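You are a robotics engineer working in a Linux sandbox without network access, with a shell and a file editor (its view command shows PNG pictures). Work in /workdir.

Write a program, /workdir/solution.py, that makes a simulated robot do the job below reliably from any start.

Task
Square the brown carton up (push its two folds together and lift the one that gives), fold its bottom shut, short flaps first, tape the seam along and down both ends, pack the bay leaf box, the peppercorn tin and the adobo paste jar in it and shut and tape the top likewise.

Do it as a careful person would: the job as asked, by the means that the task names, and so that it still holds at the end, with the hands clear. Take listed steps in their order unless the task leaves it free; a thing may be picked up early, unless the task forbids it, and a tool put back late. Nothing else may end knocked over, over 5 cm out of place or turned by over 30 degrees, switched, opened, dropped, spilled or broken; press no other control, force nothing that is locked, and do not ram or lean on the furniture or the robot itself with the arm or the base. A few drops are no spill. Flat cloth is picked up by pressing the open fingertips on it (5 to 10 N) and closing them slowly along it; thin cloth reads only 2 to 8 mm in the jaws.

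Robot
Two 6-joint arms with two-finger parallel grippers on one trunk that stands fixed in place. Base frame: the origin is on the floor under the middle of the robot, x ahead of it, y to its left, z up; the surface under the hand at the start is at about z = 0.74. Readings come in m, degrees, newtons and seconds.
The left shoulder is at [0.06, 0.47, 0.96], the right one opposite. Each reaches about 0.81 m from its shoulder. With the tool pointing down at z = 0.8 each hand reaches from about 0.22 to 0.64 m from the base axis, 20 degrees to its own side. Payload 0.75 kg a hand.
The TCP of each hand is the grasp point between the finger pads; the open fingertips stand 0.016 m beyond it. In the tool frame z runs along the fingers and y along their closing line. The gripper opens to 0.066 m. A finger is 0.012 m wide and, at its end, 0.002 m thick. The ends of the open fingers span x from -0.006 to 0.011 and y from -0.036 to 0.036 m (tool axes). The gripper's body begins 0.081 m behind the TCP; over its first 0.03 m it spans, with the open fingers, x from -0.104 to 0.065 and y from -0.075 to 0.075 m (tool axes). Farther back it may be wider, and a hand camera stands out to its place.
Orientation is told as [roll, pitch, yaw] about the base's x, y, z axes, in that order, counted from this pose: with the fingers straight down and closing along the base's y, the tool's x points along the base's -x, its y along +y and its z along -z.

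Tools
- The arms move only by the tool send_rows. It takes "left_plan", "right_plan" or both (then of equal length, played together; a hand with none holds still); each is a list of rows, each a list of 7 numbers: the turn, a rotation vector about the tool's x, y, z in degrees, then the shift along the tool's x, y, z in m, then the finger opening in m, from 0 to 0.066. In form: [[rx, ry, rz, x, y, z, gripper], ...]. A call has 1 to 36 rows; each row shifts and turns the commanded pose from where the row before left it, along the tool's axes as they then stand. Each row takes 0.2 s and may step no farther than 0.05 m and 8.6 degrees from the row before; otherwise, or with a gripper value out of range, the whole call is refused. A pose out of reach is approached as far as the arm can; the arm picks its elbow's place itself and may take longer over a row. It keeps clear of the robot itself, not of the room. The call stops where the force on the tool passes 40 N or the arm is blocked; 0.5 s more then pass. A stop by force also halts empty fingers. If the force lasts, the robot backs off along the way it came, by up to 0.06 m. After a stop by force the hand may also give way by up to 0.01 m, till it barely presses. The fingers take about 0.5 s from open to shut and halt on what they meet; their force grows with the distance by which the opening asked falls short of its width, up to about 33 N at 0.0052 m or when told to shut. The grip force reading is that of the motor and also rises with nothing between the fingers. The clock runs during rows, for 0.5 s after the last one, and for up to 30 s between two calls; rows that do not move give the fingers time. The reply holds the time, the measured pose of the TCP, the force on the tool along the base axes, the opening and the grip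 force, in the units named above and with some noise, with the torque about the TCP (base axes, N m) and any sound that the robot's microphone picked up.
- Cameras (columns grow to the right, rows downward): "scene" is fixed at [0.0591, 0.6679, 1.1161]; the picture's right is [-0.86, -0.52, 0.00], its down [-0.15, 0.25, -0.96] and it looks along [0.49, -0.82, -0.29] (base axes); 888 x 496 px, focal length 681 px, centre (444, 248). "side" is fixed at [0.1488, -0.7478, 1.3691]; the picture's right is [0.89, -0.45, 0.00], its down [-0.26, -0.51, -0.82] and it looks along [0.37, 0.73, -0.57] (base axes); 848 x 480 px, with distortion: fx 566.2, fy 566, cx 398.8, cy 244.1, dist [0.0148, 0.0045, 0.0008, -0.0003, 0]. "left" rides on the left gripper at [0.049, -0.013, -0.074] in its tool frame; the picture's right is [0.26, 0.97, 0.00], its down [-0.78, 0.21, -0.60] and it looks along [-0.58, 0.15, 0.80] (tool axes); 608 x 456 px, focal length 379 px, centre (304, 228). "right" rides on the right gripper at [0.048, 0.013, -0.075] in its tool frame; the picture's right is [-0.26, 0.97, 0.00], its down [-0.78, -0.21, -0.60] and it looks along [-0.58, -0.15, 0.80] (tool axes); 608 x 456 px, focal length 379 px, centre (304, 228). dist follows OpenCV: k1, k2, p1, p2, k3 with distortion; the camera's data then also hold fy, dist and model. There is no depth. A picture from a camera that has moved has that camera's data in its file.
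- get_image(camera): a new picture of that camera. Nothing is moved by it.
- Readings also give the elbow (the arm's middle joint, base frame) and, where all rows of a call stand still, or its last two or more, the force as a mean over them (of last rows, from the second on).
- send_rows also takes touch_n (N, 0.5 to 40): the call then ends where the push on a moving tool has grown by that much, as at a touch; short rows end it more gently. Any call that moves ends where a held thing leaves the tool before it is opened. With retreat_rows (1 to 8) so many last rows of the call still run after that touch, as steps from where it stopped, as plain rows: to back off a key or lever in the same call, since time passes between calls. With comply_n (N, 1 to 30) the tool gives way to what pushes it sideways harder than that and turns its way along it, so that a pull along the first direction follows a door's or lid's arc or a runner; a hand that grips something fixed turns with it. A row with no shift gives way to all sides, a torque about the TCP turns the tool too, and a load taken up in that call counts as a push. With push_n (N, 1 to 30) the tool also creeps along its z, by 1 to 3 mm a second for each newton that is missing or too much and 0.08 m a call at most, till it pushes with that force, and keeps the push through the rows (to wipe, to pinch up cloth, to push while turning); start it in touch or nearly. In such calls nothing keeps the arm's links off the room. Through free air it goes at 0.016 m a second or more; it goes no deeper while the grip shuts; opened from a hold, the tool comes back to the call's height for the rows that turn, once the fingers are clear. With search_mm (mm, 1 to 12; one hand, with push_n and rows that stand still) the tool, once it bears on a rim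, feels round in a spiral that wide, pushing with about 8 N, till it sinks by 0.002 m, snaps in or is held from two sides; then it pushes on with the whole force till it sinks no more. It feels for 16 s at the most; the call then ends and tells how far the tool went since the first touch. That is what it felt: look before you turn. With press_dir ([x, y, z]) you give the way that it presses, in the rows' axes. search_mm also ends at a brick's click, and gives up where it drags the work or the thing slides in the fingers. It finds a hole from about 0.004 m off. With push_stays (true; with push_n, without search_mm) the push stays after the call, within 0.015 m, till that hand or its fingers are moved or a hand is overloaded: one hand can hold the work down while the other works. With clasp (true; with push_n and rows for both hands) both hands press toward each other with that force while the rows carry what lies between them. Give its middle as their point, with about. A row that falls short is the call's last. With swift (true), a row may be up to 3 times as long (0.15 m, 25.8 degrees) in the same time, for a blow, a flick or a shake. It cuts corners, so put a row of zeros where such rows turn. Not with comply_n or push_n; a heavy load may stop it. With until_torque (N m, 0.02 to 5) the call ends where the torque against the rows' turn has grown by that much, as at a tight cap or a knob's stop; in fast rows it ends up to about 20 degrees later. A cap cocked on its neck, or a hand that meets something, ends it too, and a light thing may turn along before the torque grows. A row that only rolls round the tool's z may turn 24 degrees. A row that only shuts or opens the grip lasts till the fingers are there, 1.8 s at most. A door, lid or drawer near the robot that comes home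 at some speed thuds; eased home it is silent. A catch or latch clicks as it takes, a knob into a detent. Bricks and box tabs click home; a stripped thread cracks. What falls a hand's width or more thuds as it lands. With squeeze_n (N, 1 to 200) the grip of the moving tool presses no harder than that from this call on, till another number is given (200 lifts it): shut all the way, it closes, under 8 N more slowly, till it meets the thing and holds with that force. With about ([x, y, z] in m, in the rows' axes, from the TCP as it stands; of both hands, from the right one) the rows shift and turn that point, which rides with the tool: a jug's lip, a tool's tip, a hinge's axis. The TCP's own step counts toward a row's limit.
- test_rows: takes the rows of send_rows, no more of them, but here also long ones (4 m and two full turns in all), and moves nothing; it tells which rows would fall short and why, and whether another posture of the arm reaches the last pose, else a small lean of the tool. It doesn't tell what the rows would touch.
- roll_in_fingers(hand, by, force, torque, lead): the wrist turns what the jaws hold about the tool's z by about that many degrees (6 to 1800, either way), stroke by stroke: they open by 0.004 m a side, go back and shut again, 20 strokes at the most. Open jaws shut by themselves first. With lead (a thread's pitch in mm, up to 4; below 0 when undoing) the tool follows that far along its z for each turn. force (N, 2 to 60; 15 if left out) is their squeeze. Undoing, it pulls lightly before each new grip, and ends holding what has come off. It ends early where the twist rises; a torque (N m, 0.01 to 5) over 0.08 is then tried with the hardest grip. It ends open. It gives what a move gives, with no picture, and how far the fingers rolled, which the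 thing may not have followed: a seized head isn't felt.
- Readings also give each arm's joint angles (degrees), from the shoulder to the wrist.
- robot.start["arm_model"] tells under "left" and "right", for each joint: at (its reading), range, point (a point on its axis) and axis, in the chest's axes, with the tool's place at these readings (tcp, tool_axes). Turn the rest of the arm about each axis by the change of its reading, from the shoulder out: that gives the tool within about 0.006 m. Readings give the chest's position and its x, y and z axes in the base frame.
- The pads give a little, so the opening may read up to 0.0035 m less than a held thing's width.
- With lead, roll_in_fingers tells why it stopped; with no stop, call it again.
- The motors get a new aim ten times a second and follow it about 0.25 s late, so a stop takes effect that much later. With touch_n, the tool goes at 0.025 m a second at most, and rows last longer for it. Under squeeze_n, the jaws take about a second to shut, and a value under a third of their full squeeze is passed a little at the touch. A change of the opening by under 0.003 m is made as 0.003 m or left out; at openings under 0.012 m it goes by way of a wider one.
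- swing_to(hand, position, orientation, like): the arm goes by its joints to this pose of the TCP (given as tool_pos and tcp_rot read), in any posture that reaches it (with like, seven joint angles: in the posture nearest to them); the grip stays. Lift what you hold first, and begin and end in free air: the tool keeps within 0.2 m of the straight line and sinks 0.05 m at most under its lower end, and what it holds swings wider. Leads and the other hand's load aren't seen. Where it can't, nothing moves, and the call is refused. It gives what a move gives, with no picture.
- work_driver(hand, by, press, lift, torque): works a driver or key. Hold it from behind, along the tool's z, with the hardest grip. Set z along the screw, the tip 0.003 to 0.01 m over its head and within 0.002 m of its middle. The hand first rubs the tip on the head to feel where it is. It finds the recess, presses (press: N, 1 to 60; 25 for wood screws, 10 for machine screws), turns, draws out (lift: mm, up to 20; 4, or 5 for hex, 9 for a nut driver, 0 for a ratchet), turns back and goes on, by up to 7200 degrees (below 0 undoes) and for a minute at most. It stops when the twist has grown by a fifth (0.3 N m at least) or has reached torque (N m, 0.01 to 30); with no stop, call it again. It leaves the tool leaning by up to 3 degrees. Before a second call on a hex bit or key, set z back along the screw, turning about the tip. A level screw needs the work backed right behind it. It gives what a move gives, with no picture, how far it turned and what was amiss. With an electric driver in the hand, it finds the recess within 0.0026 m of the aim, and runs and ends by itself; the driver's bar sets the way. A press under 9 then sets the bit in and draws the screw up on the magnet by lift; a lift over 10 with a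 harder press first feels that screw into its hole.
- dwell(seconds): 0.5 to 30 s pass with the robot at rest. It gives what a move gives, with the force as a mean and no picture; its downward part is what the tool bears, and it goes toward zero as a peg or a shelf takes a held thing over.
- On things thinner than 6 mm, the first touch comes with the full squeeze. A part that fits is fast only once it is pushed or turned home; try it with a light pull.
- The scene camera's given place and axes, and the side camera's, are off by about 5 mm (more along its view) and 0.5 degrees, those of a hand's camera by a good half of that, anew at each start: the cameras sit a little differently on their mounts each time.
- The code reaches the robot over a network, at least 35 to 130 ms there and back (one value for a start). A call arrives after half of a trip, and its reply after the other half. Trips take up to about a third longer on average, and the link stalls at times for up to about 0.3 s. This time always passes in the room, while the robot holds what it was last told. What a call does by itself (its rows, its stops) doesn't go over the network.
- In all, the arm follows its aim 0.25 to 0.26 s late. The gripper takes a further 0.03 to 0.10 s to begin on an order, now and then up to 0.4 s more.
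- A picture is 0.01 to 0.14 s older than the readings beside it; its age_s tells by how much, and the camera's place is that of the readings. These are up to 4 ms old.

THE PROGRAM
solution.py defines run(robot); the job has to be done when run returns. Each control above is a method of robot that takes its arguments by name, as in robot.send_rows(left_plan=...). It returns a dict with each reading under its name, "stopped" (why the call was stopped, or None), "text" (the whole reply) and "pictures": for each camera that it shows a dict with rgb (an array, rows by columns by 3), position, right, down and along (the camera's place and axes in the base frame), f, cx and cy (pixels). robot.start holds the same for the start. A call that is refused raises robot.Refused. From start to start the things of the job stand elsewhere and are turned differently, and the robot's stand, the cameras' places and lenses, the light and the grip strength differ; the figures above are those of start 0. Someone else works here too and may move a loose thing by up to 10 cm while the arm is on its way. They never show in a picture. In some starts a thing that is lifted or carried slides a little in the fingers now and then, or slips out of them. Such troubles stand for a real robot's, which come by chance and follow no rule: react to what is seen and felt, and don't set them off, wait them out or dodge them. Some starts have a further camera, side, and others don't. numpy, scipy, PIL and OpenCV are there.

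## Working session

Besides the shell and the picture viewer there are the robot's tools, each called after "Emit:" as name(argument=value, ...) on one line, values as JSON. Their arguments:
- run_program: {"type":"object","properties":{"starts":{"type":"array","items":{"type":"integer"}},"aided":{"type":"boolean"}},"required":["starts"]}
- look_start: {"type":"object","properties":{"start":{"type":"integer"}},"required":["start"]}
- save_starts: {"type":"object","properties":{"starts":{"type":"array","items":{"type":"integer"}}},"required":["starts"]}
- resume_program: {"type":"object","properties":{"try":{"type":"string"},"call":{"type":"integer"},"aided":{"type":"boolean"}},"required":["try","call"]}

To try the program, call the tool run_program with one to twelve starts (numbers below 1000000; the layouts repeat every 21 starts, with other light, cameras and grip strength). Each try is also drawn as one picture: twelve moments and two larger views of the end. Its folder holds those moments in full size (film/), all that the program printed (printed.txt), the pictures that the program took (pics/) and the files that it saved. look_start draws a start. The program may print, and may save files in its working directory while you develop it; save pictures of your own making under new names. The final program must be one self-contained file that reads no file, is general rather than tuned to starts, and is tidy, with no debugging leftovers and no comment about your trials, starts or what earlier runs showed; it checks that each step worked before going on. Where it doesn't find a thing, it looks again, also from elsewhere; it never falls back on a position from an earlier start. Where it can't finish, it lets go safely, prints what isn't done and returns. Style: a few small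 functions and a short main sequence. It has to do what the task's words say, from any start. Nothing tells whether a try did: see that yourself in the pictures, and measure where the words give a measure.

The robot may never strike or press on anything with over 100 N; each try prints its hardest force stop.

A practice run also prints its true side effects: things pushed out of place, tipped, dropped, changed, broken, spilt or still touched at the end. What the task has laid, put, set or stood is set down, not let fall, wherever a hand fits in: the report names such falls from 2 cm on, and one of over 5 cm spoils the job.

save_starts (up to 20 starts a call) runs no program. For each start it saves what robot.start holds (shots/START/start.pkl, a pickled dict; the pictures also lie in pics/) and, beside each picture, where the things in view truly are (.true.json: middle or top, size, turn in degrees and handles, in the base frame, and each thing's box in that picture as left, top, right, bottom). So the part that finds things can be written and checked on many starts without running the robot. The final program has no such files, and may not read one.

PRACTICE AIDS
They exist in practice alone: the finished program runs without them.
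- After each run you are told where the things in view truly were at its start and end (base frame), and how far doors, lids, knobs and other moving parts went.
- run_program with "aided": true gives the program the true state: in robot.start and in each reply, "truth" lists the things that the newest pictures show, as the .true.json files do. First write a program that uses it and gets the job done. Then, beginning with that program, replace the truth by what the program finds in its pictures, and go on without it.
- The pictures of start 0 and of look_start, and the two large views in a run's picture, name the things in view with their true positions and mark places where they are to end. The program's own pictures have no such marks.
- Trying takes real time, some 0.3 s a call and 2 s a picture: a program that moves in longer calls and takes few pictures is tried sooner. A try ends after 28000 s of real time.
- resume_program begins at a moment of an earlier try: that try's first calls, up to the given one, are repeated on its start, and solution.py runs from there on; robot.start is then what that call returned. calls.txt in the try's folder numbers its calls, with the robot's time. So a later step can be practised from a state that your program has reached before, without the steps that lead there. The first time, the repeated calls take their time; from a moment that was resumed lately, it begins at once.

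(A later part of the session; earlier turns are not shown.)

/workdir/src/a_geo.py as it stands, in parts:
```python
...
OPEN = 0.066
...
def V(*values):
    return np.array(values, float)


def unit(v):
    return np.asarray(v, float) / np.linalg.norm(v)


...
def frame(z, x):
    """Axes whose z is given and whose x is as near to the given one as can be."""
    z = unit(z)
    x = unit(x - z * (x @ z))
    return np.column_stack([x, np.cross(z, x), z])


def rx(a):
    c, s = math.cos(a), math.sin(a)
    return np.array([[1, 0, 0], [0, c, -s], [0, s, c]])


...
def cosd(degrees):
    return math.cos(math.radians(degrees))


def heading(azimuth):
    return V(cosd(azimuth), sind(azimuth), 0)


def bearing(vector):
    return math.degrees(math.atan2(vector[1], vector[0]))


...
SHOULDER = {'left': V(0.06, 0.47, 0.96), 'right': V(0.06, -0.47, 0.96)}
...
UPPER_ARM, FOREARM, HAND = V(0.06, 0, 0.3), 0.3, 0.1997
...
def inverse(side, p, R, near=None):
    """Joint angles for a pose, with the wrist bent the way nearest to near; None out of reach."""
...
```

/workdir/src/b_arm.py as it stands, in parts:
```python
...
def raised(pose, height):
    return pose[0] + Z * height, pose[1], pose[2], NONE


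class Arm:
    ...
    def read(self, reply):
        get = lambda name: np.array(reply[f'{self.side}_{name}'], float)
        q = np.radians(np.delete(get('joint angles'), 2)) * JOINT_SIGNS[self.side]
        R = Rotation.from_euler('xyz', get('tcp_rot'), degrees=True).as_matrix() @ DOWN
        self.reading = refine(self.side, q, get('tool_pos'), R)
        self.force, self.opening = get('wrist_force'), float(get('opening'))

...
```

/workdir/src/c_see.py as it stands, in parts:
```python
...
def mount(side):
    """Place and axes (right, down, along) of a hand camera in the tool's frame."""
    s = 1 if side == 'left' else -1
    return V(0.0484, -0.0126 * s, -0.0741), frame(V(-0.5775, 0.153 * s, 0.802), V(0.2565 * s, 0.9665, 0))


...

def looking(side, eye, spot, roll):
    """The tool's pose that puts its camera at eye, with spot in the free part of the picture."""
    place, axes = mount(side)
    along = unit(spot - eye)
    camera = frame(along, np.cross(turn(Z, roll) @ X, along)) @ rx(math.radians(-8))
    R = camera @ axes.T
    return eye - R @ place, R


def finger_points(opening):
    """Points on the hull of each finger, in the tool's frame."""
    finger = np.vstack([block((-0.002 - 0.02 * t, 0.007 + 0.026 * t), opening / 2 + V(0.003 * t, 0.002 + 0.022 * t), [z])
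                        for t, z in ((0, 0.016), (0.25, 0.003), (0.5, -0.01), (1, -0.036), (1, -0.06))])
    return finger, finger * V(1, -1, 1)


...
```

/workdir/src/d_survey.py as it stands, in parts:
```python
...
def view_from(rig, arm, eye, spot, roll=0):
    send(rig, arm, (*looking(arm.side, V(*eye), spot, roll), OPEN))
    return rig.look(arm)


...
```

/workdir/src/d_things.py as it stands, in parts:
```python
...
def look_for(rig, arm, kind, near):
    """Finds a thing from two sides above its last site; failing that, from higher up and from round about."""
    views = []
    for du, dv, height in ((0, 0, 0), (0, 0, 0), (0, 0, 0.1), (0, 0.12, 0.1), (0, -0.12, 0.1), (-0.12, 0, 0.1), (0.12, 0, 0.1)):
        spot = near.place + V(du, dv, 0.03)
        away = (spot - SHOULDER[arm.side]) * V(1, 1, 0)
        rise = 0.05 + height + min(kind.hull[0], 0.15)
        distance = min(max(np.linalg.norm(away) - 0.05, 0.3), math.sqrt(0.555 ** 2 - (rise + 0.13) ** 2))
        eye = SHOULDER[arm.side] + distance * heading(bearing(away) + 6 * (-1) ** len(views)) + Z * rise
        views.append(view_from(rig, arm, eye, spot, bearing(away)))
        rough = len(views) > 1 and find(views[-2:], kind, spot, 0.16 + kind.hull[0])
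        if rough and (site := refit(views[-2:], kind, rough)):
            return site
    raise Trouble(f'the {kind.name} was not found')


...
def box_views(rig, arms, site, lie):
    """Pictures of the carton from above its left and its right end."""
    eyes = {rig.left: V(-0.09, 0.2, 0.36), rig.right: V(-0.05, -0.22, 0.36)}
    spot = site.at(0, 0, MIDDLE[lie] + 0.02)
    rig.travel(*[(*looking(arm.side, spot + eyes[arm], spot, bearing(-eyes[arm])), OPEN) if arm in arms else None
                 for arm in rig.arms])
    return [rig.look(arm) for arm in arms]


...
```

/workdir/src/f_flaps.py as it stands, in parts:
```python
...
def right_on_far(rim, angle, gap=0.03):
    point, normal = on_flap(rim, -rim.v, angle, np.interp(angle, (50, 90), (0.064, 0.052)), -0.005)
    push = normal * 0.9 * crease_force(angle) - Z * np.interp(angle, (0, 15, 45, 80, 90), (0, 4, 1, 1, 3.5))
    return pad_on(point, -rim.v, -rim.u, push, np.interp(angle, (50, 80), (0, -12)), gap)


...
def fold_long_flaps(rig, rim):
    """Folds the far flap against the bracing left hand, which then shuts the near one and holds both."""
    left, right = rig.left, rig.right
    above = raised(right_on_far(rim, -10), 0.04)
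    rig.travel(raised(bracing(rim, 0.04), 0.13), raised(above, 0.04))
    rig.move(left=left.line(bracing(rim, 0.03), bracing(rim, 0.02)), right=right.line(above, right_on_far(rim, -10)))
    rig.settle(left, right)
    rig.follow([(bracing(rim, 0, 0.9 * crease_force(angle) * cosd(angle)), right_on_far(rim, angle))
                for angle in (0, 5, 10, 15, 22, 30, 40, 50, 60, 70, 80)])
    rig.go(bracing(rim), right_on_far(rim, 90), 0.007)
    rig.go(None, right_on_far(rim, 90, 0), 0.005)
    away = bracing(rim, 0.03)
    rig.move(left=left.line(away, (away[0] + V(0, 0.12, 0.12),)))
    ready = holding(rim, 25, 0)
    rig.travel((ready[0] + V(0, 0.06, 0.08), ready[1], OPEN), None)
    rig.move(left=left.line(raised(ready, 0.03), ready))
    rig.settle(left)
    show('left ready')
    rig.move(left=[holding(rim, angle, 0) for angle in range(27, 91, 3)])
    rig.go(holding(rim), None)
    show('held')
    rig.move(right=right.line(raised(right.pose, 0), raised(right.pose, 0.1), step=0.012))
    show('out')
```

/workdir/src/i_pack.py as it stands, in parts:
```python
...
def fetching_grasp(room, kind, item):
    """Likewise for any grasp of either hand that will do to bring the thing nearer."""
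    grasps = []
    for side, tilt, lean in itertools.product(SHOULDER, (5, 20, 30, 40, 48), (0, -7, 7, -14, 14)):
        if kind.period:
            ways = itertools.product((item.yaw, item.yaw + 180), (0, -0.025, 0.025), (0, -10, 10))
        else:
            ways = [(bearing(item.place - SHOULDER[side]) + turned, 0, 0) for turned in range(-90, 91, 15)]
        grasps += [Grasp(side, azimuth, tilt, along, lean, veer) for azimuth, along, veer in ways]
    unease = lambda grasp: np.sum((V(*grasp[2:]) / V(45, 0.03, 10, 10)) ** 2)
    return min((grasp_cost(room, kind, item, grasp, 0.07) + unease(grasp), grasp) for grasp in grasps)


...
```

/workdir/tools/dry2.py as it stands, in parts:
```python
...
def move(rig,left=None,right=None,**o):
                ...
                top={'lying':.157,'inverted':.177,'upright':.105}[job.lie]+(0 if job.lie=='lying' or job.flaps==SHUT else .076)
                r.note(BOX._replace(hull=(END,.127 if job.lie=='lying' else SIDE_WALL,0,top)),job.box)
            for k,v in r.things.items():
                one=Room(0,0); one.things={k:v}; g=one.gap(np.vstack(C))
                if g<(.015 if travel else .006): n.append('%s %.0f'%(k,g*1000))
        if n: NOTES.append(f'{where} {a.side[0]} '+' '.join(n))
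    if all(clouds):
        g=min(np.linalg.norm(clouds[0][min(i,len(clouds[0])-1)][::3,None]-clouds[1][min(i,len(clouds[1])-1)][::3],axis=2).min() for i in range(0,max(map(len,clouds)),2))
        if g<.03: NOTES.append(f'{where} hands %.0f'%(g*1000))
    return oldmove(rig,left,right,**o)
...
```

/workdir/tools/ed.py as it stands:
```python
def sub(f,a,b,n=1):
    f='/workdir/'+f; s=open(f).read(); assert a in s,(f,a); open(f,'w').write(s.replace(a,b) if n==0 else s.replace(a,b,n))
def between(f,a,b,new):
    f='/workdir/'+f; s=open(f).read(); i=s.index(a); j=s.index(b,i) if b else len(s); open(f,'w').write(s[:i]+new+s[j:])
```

```bash
cd /workdir && python3 - <<'E'
exec(open('/workdir/tools/ed.py').read())
between('src/c_see.py','def looking','def finger_points','''def looking(side, eye, spot, roll):
    """A pose that puts the camera at eye, or as near as the arm reaches, with spot in the free part of the picture."""
    place, axes = mount(side)
    for share, rolled in itertools.product(np.arange(0, 0.6, 0.06), (0, 40, -40, 80, -80)):
        point = eye + (SHOULDER[side] - eye) * V(share, share, 0)
        along = unit(spot - point)
        R = frame(along, np.cross(heading(roll + rolled), along)) @ rx(math.radians(-8)) @ axes.T
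        p = point - R @ place
        if np.linalg.norm(p - R[:, 2] * HAND - SHOULDER[side]) < 0.572 and inverse(side, p, R) is not None:
            break
    return p, R, OPEN


''')
sub('src/d_survey.py',"(*looking(arm.side, V(*eye), spot, roll), OPEN))","looking(arm.side, V(*eye), spot, roll))")
sub('src/d_things.py',"""[(*looking(arm.side, spot + eyes[arm], spot, bearing(-eyes[arm])), OPEN) if arm in arms else None
                 for arm in rig.arms])""","""[arm in arms and looking(arm.side, spot + eyes[arm], spot, bearing(-eyes[arm])) for arm in rig.arms])""")
between('src/d_things.py',"        rise = 0.05 + height","        rough = len(views)","""        way = bearing(away) + 20 * (-1) ** len(views)
        eye = spot + Z * (0.25 + height + min(kind.hull[0], 0.12)) - 0.07 * heading(way) + 0.05 * heading(way - 90) * (-1) ** len(views)
        views.append(view_from(rig, arm, eye, spot, bearing(away)))
""")
between('src/d_things.py',"        away = (spot - SHOULDER","        rough = len(views)","""        away = bearing(spot - SHOULDER[arm.side])
        eye = spot + Z * (0.25 + height + min(kind.hull[0], 0.12)) - 0.08 * heading(away + 55 * (-1) ** len(views))
        views.append(view_from(rig, arm, eye, spot, away))
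""")
E
python3 tools/dry2.py [10] v
```

```text
    packing grasp bay leaf box 1000.2 Grasp(side='right', azimuth=14.0, tilt=27, along=0.02, lean=0, veer=0)
    fetching grasp bay leaf box 0.6 Grasp(side='left', azimuth=14.0, tilt=20, along=0, lean=0, veer=0)
    halfway 0.0 [0.335 0.065] Grasp(side='left', azimuth=55, tilt=20, along=0, lean=0, veer=0)
    packing grasp bay leaf box 0.0 Grasp(side='right', azimuth=55.0, tilt=27, along=0.02, lean=0, veer=0)
    packing grasp peppercorn tin 1000.0 Grasp(side='right', azimuth=np.float64(55.86852534016871), tilt=27, along=0.0, lean=0, veer=0)
    fetching grasp peppercorn tin 0.0 Grasp(side='left', azimuth=-111.11350007836526, tilt=5, along=0, lean=0, veer=0)
    halfway 0.0 [0.335 0.065] Grasp(side='left', azimuth=-5, tilt=5, along=0, lean=0, veer=0)
    packing grasp peppercorn tin 0.0 Grasp(side='right', azimuth=np.float64(62.79598892393039), tilt=27, along=0.0, lean=0, veer=0)
    packing grasp adobo paste jar 1000.0 Grasp(side='right', azimuth=np.float64(59.23116121387121), tilt=27, along=0.0, lean=0, veer=0)
    fetching grasp adobo paste jar 0.0 Grasp(side='left', azimuth=-103.42937779064313, tilt=5, along=0, lean=0, veer=0)
    halfway 0.0 [0.335 0.065] Grasp(side='left', azimuth=-5, tilt=5, along=0, lean=0, veer=0)
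    packing grasp adobo paste jar 0.0 Grasp(side='right', azimuth=np.float64(62.79598892393039), tilt=27, along=0.0, lean=0, veer=0)
# 10 t 1042 calls 471 b_shut:fold_near_flap:86 hands 28; b_shut:fold_near_flap:86 hands 22; b_shut:fold_near_flap:86 hands 20; b_shut:fold_near_flap:86 hands 17; b_shut:fold_near_flap:86 hands 15; b_shut:fold_near_flap:86 hands 14; b_shut:fold_near_flap:86 hands 18; b_shut:fold_near_flap:89 hands 15; b_shut:fold_long_flaps:117 r span 0.594; b_shut:fold_long_flaps:118 r span 0.584; pack2:look_for:50 r carton 8; pack3:look_for:50 r carton 8; t_shut:fold_near_flap:86 hands 28; t_shut:fold_near_flap:86 hands 22; t_shut:fold_near_flap:86 hands 20; t_shut:fold_near_flap:86 hands 17; t_shut:fold_near_flap:86 hands 15; t_shut:fold_near_flap:86 hands 14; t_shut:fold_near_flap:86 hands 18; t_shut:fold_near_flap:89 hands 15
```

```bash
cd /workdir && python3 - <<'E'
exec(open('/workdir/tools/ed.py').read())
sub('src/f_flaps.py',"raised(above, 0.04))","raised(right_on_far(rim, 10), 0.06))")
sub('src/d_things.py',"(0.25 + height + min(kind.hull[0], 0.12))","(0.29 + height + min(kind.hull[0], 0.08))")
sub('tools/dry2.py',"if g<.03:","if g<(.012 if 'near_flap' in where else .03):")
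sub('src/i_pack.py',"+ unease(grasp), grasp)","+ unease(grasp) + 0.3 * (1 - cosd(grasp.azimuth - bearing(item.place - SHOULDER[grasp.side]))), grasp)")
E
timeout 560 python3 tools/dry2.py "range(21)" | sed 's/fold_//g' | cut -c1-700
```

```text
# 0 t 1038 calls 470 
# 1 t 1029 calls 455 
# 2 t 1032 calls 470 
# 3 t 1022 calls 455 pack3:pick:70 l span 0.596; pack3:pick:72 l span 0.594; pack3:pick:74 l span 0.593; pack3:pick:76 l span 0.593; pack3:pick:79 l span 0.596; pack3:put_down:86 l span 0.588; pack3:pick:70 r carton 11
# 4 t 1060 calls 470 
# 5 t 1026 calls 470 
# 6 t 1022 calls 470 
# 7 t 1017 calls 455 
FAILED pack1 [' "/workdir/src/b_arm.py", line 150, in travel', 'e "/workdir/src/b_arm.py", line 104, in swing', 'le "/workdir/src/b_arm.py", line 54, in solve'] the left hand cannot reach [0.53  0.005 0.841]
# 8 t 540 calls 252 stand:tumble:109 l adobo paste jar -1; stand:tumble:111 l adobo paste jar -1; stand:tumble:112 l adobo paste jar 4
# 9 t 1041 calls 470 stand:tumble:112 l bay leaf box 1; t_shut:long_flaps:118 l wrist [ 0.12 -0.05  1.02]; t_shut:long_flaps:125 l wrist [ 0.13 -0.05  0.92]
# 10 t 1063 calls 471 
   unreachable t_spin:steer:135 left [ 0.4887 -0.1039  0.8239] span 0.565
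FAILED t_spin ['le "/workdir/src/b_arm.py", line 133, in move', 'File "/workdir/src/b_arm.py", line 68, in row', 'le "/workdir/src/b_arm.py", line 54, in solve'] the left hand cannot reach [ 0.489 -0.104  0.824]
# 11 t 880 calls 402 
# 12 t 1016 calls 470 t_shut:long_flaps:118 l wrist [ 0.13 -0.03  1.02]
# 13 t 1047 calls 470 
# 14 t 971 calls 446 square:square:56 l bay leaf box 5; square:square:62 l peppercorn tin -2; stand:tumble:109 l peppercorn tin -3; stand:tumble:111 l peppercorn tin -3; stand:tumble:112 l peppercorn tin -4 adobo paste jar -3; pack1:pick:74 r peppercorn tin 5
# 15 t 1032 calls 455 pack1:put_down:86 l carton 1
# 16 t 998 calls 456 pack1:put_down:86 l carton 4
# 17 t 1033 calls 471 square:square:56 l bay leaf box -8; square:square:62 l bay leaf box -7; stand:tumble:109 l bay leaf box -3; stand:tumble:111 l bay leaf box -3; stand:tumble:112 l bay leaf box 3; pack1:pick:70 r carton 8; pack1:put_down:86 r carton 8; pack2:pick:70 r carton 14; pack3:pick:70 r carton 14
FAILED pack1 ['/workdir/tools/dry2.py", line 74, in <module>', '/workdir/src/k_job.py", line 151, in pack_one'] the bay leaf box could not be brought to the carton
# 18 t 628 calls 292 pack1:put_down:86 l carton 14
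# 19 t 1051 calls 455 
# 20 t 1019 calls 455 b_tape1:lay_gun_down:36 r span 0.600; b_tape1:lay_gun_down:37 r span 0.592; b_tape2:take_gun:30 r span 0.588; b_tape2:tape_half:60 r span 0.584; b_tape2:lay_gun_down:36 r span 0.600; b_tape2:lay_gun_down:37 r span 0.592; t_tape1:take_gun:30 r span 0.588; t_tape1:tape_half:60 r span 0.584; t_tape1:lay_gun_down:36 r span 0.600; t_tape1:lay_gun_down:37 r span 0.592; t_tape2:take_gun:30 r span 0.588; t_tape2:tape_half:60 r span 0.584
```

```bash
cd /workdir; ls; wc -l src/*.py dev/h2.py; cat mk.sh; cat lg; cat last
```

```text
calib1.pkl
dev
last
lg
mk.sh
old
pics
runs
shots
solution.py
src
start0
tools
view
  191 src/a_geo.py
  203 src/b_arm.py
  271 src/c_see.py
   42 src/d_survey.py
  110 src/d_things.py
  139 src/e_carton.py
  137 src/f_flaps.py
   94 src/g_tape.py
  129 src/h_plan.py
  110 src/i_pack.py
  151 src/k_job.py
   80 dev/h2.py
 1657 total
#!/bin/sh
# mk.sh [RESUME_RUN RESUME_NAME] with STOP from the environment
cd /workdir; { cat src/[a-x]_*.py dev/h2.py; if [ -n "$1" ]; then echo "RESUME = ('$1', '$2')"; else echo "RESUME = None"; fi; echo "STOP = '$STOP'"; } > solution.py; python3 -c "import ast;ast.parse(open('solution.py').read())"
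#!/bin/sh
cd /workdir; d=$(ls -d runs/*${1:-start}* | tail -1); echo $d; sed -e 's/ o0//g' $d/log.txt | cut -c1-${2:-190}
#!/bin/sh
# last N cols width : montage of the last N pictures of the newest run
cd /workdir; python3 tools/montage.py view/a.png ${2:-2} ${3:-600} $(ls $(ls -d runs/*${4:-start}* | tail -1)/pics/*.png | tail -$1)
```

```bash
cd /workdir; cat src/a_geo.py src/b_arm.py
```

```text
import itertools
import math
from collections import namedtuple

import cv2
import numpy as np
from scipy.ndimage import map_coordinates
from scipy.optimize import least_squares
from scipy.spatial.transform import Rotation

X, Y, Z = np.eye(3)
NONE = np.zeros(3)
TABLE = 0.74
OPEN = 0.066


class Trouble(Exception):
    """A step cannot be finished."""


# ---------------------------------------------------------------- geometry

def V(*values):
    return np.array(values, float)


def unit(v):
    return np.asarray(v, float) / np.linalg.norm(v)


def spin(vector):
    """Rotation matrix of a rotation vector in radians."""
    return Rotation.from_rotvec(vector).as_matrix()


def turn(axis, degrees):
    return spin(unit(axis) * math.radians(degrees))


def rotvec(R):
    return Rotation.from_matrix(R).as_rotvec()


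def angle_between(A, B):
    return math.degrees(math.acos(min(1, max(-1, (np.sum(A * B) - 1) / 2))))


def frame(z, x):
    """Axes whose z is given and whose x is as near to the given one as can be."""
    z = unit(z)
    x = unit(x - z * (x @ z))
    return np.column_stack([x, np.cross(z, x), z])


def rx(a):
    c, s = math.cos(a), math.sin(a)
    return np.array([[1, 0, 0], [0, c, -s], [0, s, c]])


def ry(a):
    c, s = math.cos(a), math.sin(a)
    return np.array([[c, 0, s], [0, 1, 0], [-s, 0, c]])


def rz(a):
    c, s = math.cos(a), math.sin(a)
    return np.array([[c, -s, 0], [s, c, 0], [0, 0, 1]])


def sind(degrees):
    return math.sin(math.radians(degrees))


def cosd(degrees):
    return math.cos(math.radians(degrees))


def heading(azimuth):
    return V(cosd(azimuth), sind(azimuth), 0)


def bearing(vector):
    return math.degrees(math.atan2(vector[1], vector[0]))


def block(x, y, z):
    return np.array(list(itertools.product(x, y, z)))


def drum(x, y, radius, z):
    return np.array([V(x, y, height) + radius * heading(azimuth) for azimuth in range(0, 360, 15) for height in z])


class Site:
    """A level frame. On the carton, u runs along its length to the right and v away from the robot."""

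    def __init__(self, place, yaw):
        self.place, self.yaw, self.axes = np.array(place, float), float(yaw), rz(math.radians(yaw))
        self.u, self.v = self.axes.T[:2]

    def at(self, u, v, z=0):
        return self.place + self.axes @ V(u, v, z)

    def moved(self, u=0, v=0, z=0, yaw=0):
        return Site(self.at(u, v, z), self.yaw + yaw)

    def points(self, local):
        return self.place + local @ self.axes.T

    def near(self, other, distance, degrees):
        return np.linalg.norm(self.place - other.place) < distance and abs(self.yaw - other.yaw) < degrees

    def toward(self, other, share):
        return Site(self.place + (other.place - self.place) * share, self.yaw + (other.yaw - self.yaw) * share)


# ---------------------------------------------------------------- kinematics

DOWN = np.diag([-1.0, 1.0, -1.0])
SHOULDER = {'left': V(0.06, 0.47, 0.96), 'right': V(0.06, -0.47, 0.96)}
JOINT_SIGNS = {'left': V(-1, 1, 1, -1, 1, -1), 'right': V(1, 1, 1, 1, 1, 1)}
JOINT_MIN = np.radians([-172, -102, 4, -170, -102, -170])
JOINT_MAX = np.radians([172, 68, 175, 170, 123, 170])
STIFFNESS = V(80, 160, 280, 85, 250, 13)
UPPER_ARM, FOREARM, HAND = V(0.06, 0, 0.3), 0.3, 0.1997
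FLANGE = np.array([[0, 0, 1.0], [0, 1, 0], [-1, 0, 0]])


def chain(side, q):
    """The tool's place and axes, and a point on each joint's axis with its direction."""
    R1 = rz(q[0])
    R3 = R1 @ ry(q[1] + q[2] - math.pi / 2)
    R4 = R3 @ rx(q[3])
    R6 = R4 @ ry(q[4]) @ rx(q[5])
    shoulder = SHOULDER[side]
    elbow = shoulder + R1 @ ry(q[1]) @ UPPER_ARM
    wrist = elbow + R3[:, 0] * FOREARM
    points = np.array([shoulder, shoulder, elbow, wrist, wrist, wrist])
    axes = np.array([Z, R1[:, 1], R1[:, 1], R3[:, 0], R4[:, 1], R6[:, 0]])
    return wrist + R6[:, 0] * HAND, R6 @ FLANGE, points, axes


def pointing(azimuth, tilt):
    """Tool axes: tilted from straight down toward an azimuth."""
    return rz(math.radians(azimuth)) @ ry(math.radians(-tilt)) @ DOWN


def forward(side, q):
    return chain(side, q)[:2]


def jacobian(side, q):
    p, _, points, axes = chain(side, q)
    return np.vstack([np.cross(axes, p - points).T, axes.T])


def inverse(side, p, R, near=None):
    """Joint angles for a pose, with the wrist bent the way nearest to near; None out of reach."""
    d = p - R[:, 2] * HAND - SHOULDER[side]
    span, upper = np.linalg.norm(d), np.linalg.norm(UPPER_ARM)
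    if not 0.1 < span < upper + FOREARM - 0.004:
        return None
    crank = math.atan2(UPPER_ARM[0], UPPER_ARM[2])
    rise = math.acos((upper ** 2 + span ** 2 - FOREARM ** 2) / (2 * upper * span))
    bend = math.acos((span ** 2 - upper ** 2 - FOREARM ** 2) / (2 * upper * FOREARM))
    arm = [math.atan2(d[1], d[0]), math.atan2(math.hypot(d[0], d[1]), d[2]) - rise - crank, bend + crank]
    M = (rz(arm[0]) @ ry(arm[1] + arm[2] - math.pi / 2)).T @ R @ FLANGE.T
    ways = [V(*arm, math.atan2(s * M[1, 0], -s * M[2, 0]), s * math.acos(min(1, max(-1, M[0, 0]))),
              math.atan2(s * M[0, 1], s * M[0, 2])) for s in (1, -1)]
    q = ways[0] if near is None else min(ways, key=lambda way: np.abs(way - near).sum())
    return q if np.all(q > JOINT_MIN) and np.all(q < JOINT_MAX) else None


def refine(side, q, p, R):
    """Joint angles close to q that agree with a finely measured pose."""
    p0, R0 = forward(side, q)
    J = jacobian(side, q) * V(1, 1, 1, 0.1, 0.1, 0.1)[:, None]
    return q + np.linalg.solve(J.T @ J + 1e-4 * np.eye(6), J.T @ np.r_[p - p0, 0.1 * rotvec(R @ R0.T)])


def lag(side, q, way):
    """How far the soft joints stay behind their aim: sag under the links' weight, and friction."""
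    _, R, points, axes = chain(side, q)
    load = np.zeros(6)
    for joint, centre, mass in ((1, points[1:3].mean(0), 0.8), (2, points[2:4].mean(0), 0.75),
                                (5, points[3] + 0.09 * R[:, 2], 0.7)):
        load[:joint + 1] += (axes * np.cross(centre - points, -9.81 * mass * Z)).sum(1)[:joint + 1]
    friction = V(0.1, 0.25 + 0.085 * abs(load[1]), 0.45, 0.33, 0.3, 0.25)
    return np.radians(V(0, 0.13, 0.1, 0.4, 0.35, 0) * load - way * friction)


# ---------------------------------------------------------------- arms

TIP = V(0.002, 0, 0.016)
EASY_WRIST = V(0, 0, 1.5, 0, 1.5, 0)


def with_tip(point, axes, grip=0, push=NONE, tip=TIP):
    """The pose (place, axes, opening, push) that has a point of the fingers at a point of the room."""
    return point - axes @ tip, axes, grip, push


def raised(pose, height):
    return pose[0] + Z * height, pose[1], pose[2], NONE


class Arm:
    """One arm. Poses are true ones: the errors of the readings are allowed for."""

    def __init__(self, side, reply):
        self.side = side
        self.errors = np.zeros(12)      # joint offsets, then shift and turn of the camera on its mount
        self.grey = np.zeros(2)         # the tint that the table has in its camera
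        self.way = np.zeros(6)          # the direction in which each joint last moved
        self.trim = np.zeros(6)         # how much each joint was measured to lag beyond the model
        self.grip, self.push = OPEN, np.zeros(3)
        self.load = (0.0, np.zeros(3))  # mass in the hand, and its centre in the tool's frame
        self.lever = np.zeros(3)        # where the push acts, in the tool's frame
        self.read(reply)
        self.aim = (forward(side, self.reading)[0] + V(0.001, 0, 0.0055), DOWN)
        self.target = self.reading.copy()

    def read(self, reply):
        get = lambda name: np.array(reply[f'{self.side}_{name}'], float)
        q = np.radians(np.delete(get('joint angles'), 2)) * JOINT_SIGNS[self.side]
        R = Rotation.from_euler('xyz', get('tcp_rot'), degrees=True).as_matrix() @ DOWN
        self.reading = refine(self.side, q, get('tool_pos'), R)
        self.force, self.opening = get('wrist_force'), float(get('opening'))

    @property
    def at(self):
        return forward(self.side, self.reading + self.errors[:6])

    @property
    def goal(self):
        return forward(self.side, self.target + self.errors[:6])

    @property
    def pose(self):
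        return (*self.goal, self.grip, self.push)

    def solve(self, p, R, near=None):
        q = inverse(self.side, p, R, self.target + self.errors[:6] if near is None else near)
        if q is None:
            raise Trouble(f'the {self.side} hand cannot reach {np.round(p, 3)}')
        return q

    def strain(self):
        """How far the soft joints give under the hand's push and load."""
        weight, R = 9.81 * self.load[0] * Z, self.goal[1]
        wrench = np.r_[self.push + weight, np.cross(R @ self.load[1], weight) + np.cross(R @ self.lever, self.push)]
        return jacobian(self.side, self.target).T @ wrench / STIFFNESS

    def command(self):
        return forward(self.side, self.target - lag(self.side, self.target, self.way) - self.trim + self.strain())

    def row(self, p, R, grip, push):
        """The row that takes the commanded pose to where it must be for the hand to push so at p, R."""
        q = self.solve(p, R) - self.errors[:6]
        self.way = np.clip(self.way + (q - self.target) / math.radians(0.4), -1, 1)
        self.target, self.grip, self.push = q, grip, push
        (p, R), (p0, R0) = self.command(), self.aim
        twist, shift = np.degrees(rotvec(R0.T @ R)), R0.T @ (p - p0)
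        twist *= min(1, 8.5 / (np.linalg.norm(twist) + 1e-9))
        shift *= min(1, 0.049 / (np.linalg.norm(shift) + 1e-9))
        self.aim = (p0 + R0 @ shift, R0 @ spin(np.radians(twist)))
        return [float(value) for value in (*twist, *shift, grip)]

    def shortfall(self):
        """The further push that would bring the hand to its goal against a steady resistance."""
        J = jacobian(self.side, self.target)[:3]
        return np.linalg.solve(J / STIFFNESS @ J.T, self.goal[0] - self.at[0])

    def halted(self):
        """After a stop the commanded pose is the measured one."""
        self.target, self.push = self.reading.copy(), np.zeros(3)
        self.trim[:] = 0
        self.aim = self.command()

    def line(self, *keys, step=0.03, after=None):
        """Poses along straight lines through keys (place, axes, opening, push); None keeps a value."""
        poses = list(after or [])
        for key in keys:
            p0, R0, _, f0 = last = poses[-1] if poses else self.pose
            p1, R1, grip, f1 = (old if new is None else new for new, old in zip((*key, None, None, None), last))
            twist = rotvec(R0.T @ R1)
            n = math.ceil(max(np.linalg.norm(p1 - p0) / step, angle_between(R0, R1) / 6.5,
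                              np.linalg.norm(f1 - f0) / 4, 1) - 1e-6)
            poses += [(p0 + (p1 - p0) * t, R0 @ spin(twist * t), grip, f0 + (f1 - f0) * t)
                      for t in np.arange(1, n + 1) / n]
        return poses

    def swing(self, p, R, grip, near):
        """Poses along an even move of the joints; where the wrist passes through straight, it moves alone."""
        first, last = self.target + self.errors[:6], self.solve(p, R, near)
        keys = [first, last]
        if first[4] * last[4] < 0:
            straight = first + (last - first) * first[4] / (first[4] - last[4])
            keys[1:1] = [straight + np.eye(6)[4] * np.clip(q[4], -0.23, 0.15) for q in (first, last)]
        poses = []
        for q0, q1 in zip(keys, keys[1:]):
            fine = [forward(self.side, q0 + (q1 - q0) * t) for t in np.linspace(0, 1, 21)]
            pace = max(max(np.linalg.norm(a[0] - b[0]) / 0.035, angle_between(a[1], b[1]) / 7)
                       for a, b in zip(fine, fine[1:]))
            n = max(1, math.ceil(pace * 20), math.ceil(np.abs(q1 - q0).max() / 0.2))
            poses += [(*forward(self.side, q0 + (q1 - q0) * i / n), grip, NONE) for i in range(1, n + 1)]
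        return poses


class Rig:
    """Both arms and their cameras."""

    def __init__(self, robot):
        self.robot = robot
        self.arms = self.left, self.right = Arm('left', robot.start), Arm('right', robot.start)
        self.heard = ''

    def move(self, left=None, right=None, **options):
        """Plays lists of poses."""
        paths = {arm: path for arm, path in ((self.left, left), (self.right, right)) if path}
        count = max(map(len, paths.values()))
        for first in range(0, count, 36):
            rows = range(first, min(count, first + 36))
            plans = {arm.side + '_plan': [arm.row(*path[min(i, len(path) - 1)]) for i in rows]
                     for arm, path in paths.items()}
            reply = self.robot.send_rows(**plans, **options)
            self.left.read(reply)
            self.right.read(reply)
            self.heard = reply.get('heard', '')
            if reply['stopped']:
                for arm in paths:
                    arm.halted()
                raise Trouble(reply['stopped'])

    def go(self, left, right, step=0.03):
        """Moves each hand that is given a pose there along a straight line."""
        self.move(*[pose and arm.line(pose, step=step) for arm, pose in zip(self.arms, (left, right))])

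    def travel(self, left, right, near=(EASY_WRIST, EASY_WRIST)):
        """Swings each hand that is given a pose there through free air, and sees that it arrives."""
        paths = [pose and arm.swing(*pose[:3], like) for arm, pose, like in zip(self.arms, (left, right), near)]
        self.move(*paths)
        for arm, path in zip(self.arms, paths):
            if path and (np.abs(arm.reading - arm.target).max() > 0.2 or np.linalg.norm(arm.at[0] - arm.goal[0]) > 0.02):
                say('    REPOSTURE', arm.side, np.degrees(arm.reading - arm.target).round())
                arm.aim = p, R = arm.command()
                arm.read(self.robot.swing_to(
                    hand=arm.side, position=p.tolist(),
                    orientation=Rotation.from_matrix(R @ DOWN).as_euler('xyz', degrees=True).tolist(),
                    like=np.insert(np.degrees(arm.target * JOINT_SIGNS[arm.side]), 2, 0).tolist()))

    def follow(self, stages, firmness=(V(1, 1, 1), V(1, 1, 1))):
        """Takes both hands through pairs of poses, and adapts their push to what resists them."""
        extras = np.zeros((2, 3))
        for poses in stages:
            for _ in range(3):
                self.go(*[pose and (*pose[:3], pose[3] + extra) for pose, extra in zip(poses, extras)], 0.007)
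                misses = [0]
                for arm, pose, extra, firm in zip(self.arms, poses, extras, firmness):
                    if pose:
                        extra += 0.5 * firm * arm.shortfall()
                        extra *= min(1, 9 / (np.linalg.norm(extra) + 1e-9))
                        misses.append(np.linalg.norm(firm * (arm.goal[0] - arm.at[0])))
                show('follow ' + str(extras.round().astype(int).tolist()))
                if max(misses) < 0.005:
                    break

    def one(self, arm, path, **options):
        self.move(**{arm.side: path}, **options)

    def wait(self, seconds):
        reply = self.robot.dwell(seconds=seconds)
        for arm in self.arms:
            arm.read(reply)

    def settle(self, *arms, within=0.0015):
        """Corrects hands in free air till they are where they were sent."""
        for _ in range(3):
            again = {}
            for arm in arms:
                if np.linalg.norm(arm.goal[0] - arm.at[0]) > within:
                    miss = arm.reading - arm.target
                    wrong = np.abs(miss) > np.radians([0.08, 0.08, 0.08, 0.3, 0.15, 0.6])
                    arm.trim += miss * wrong
                    arm.way[wrong] = -np.sign(miss[wrong])
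                    again[arm.side] = [arm.pose]
            if not again:
                break
            self.move(**again)

    def look(self, arm):
        return View(arm, self.robot.get_image(camera=arm.side)['pictures'][arm.side])
```

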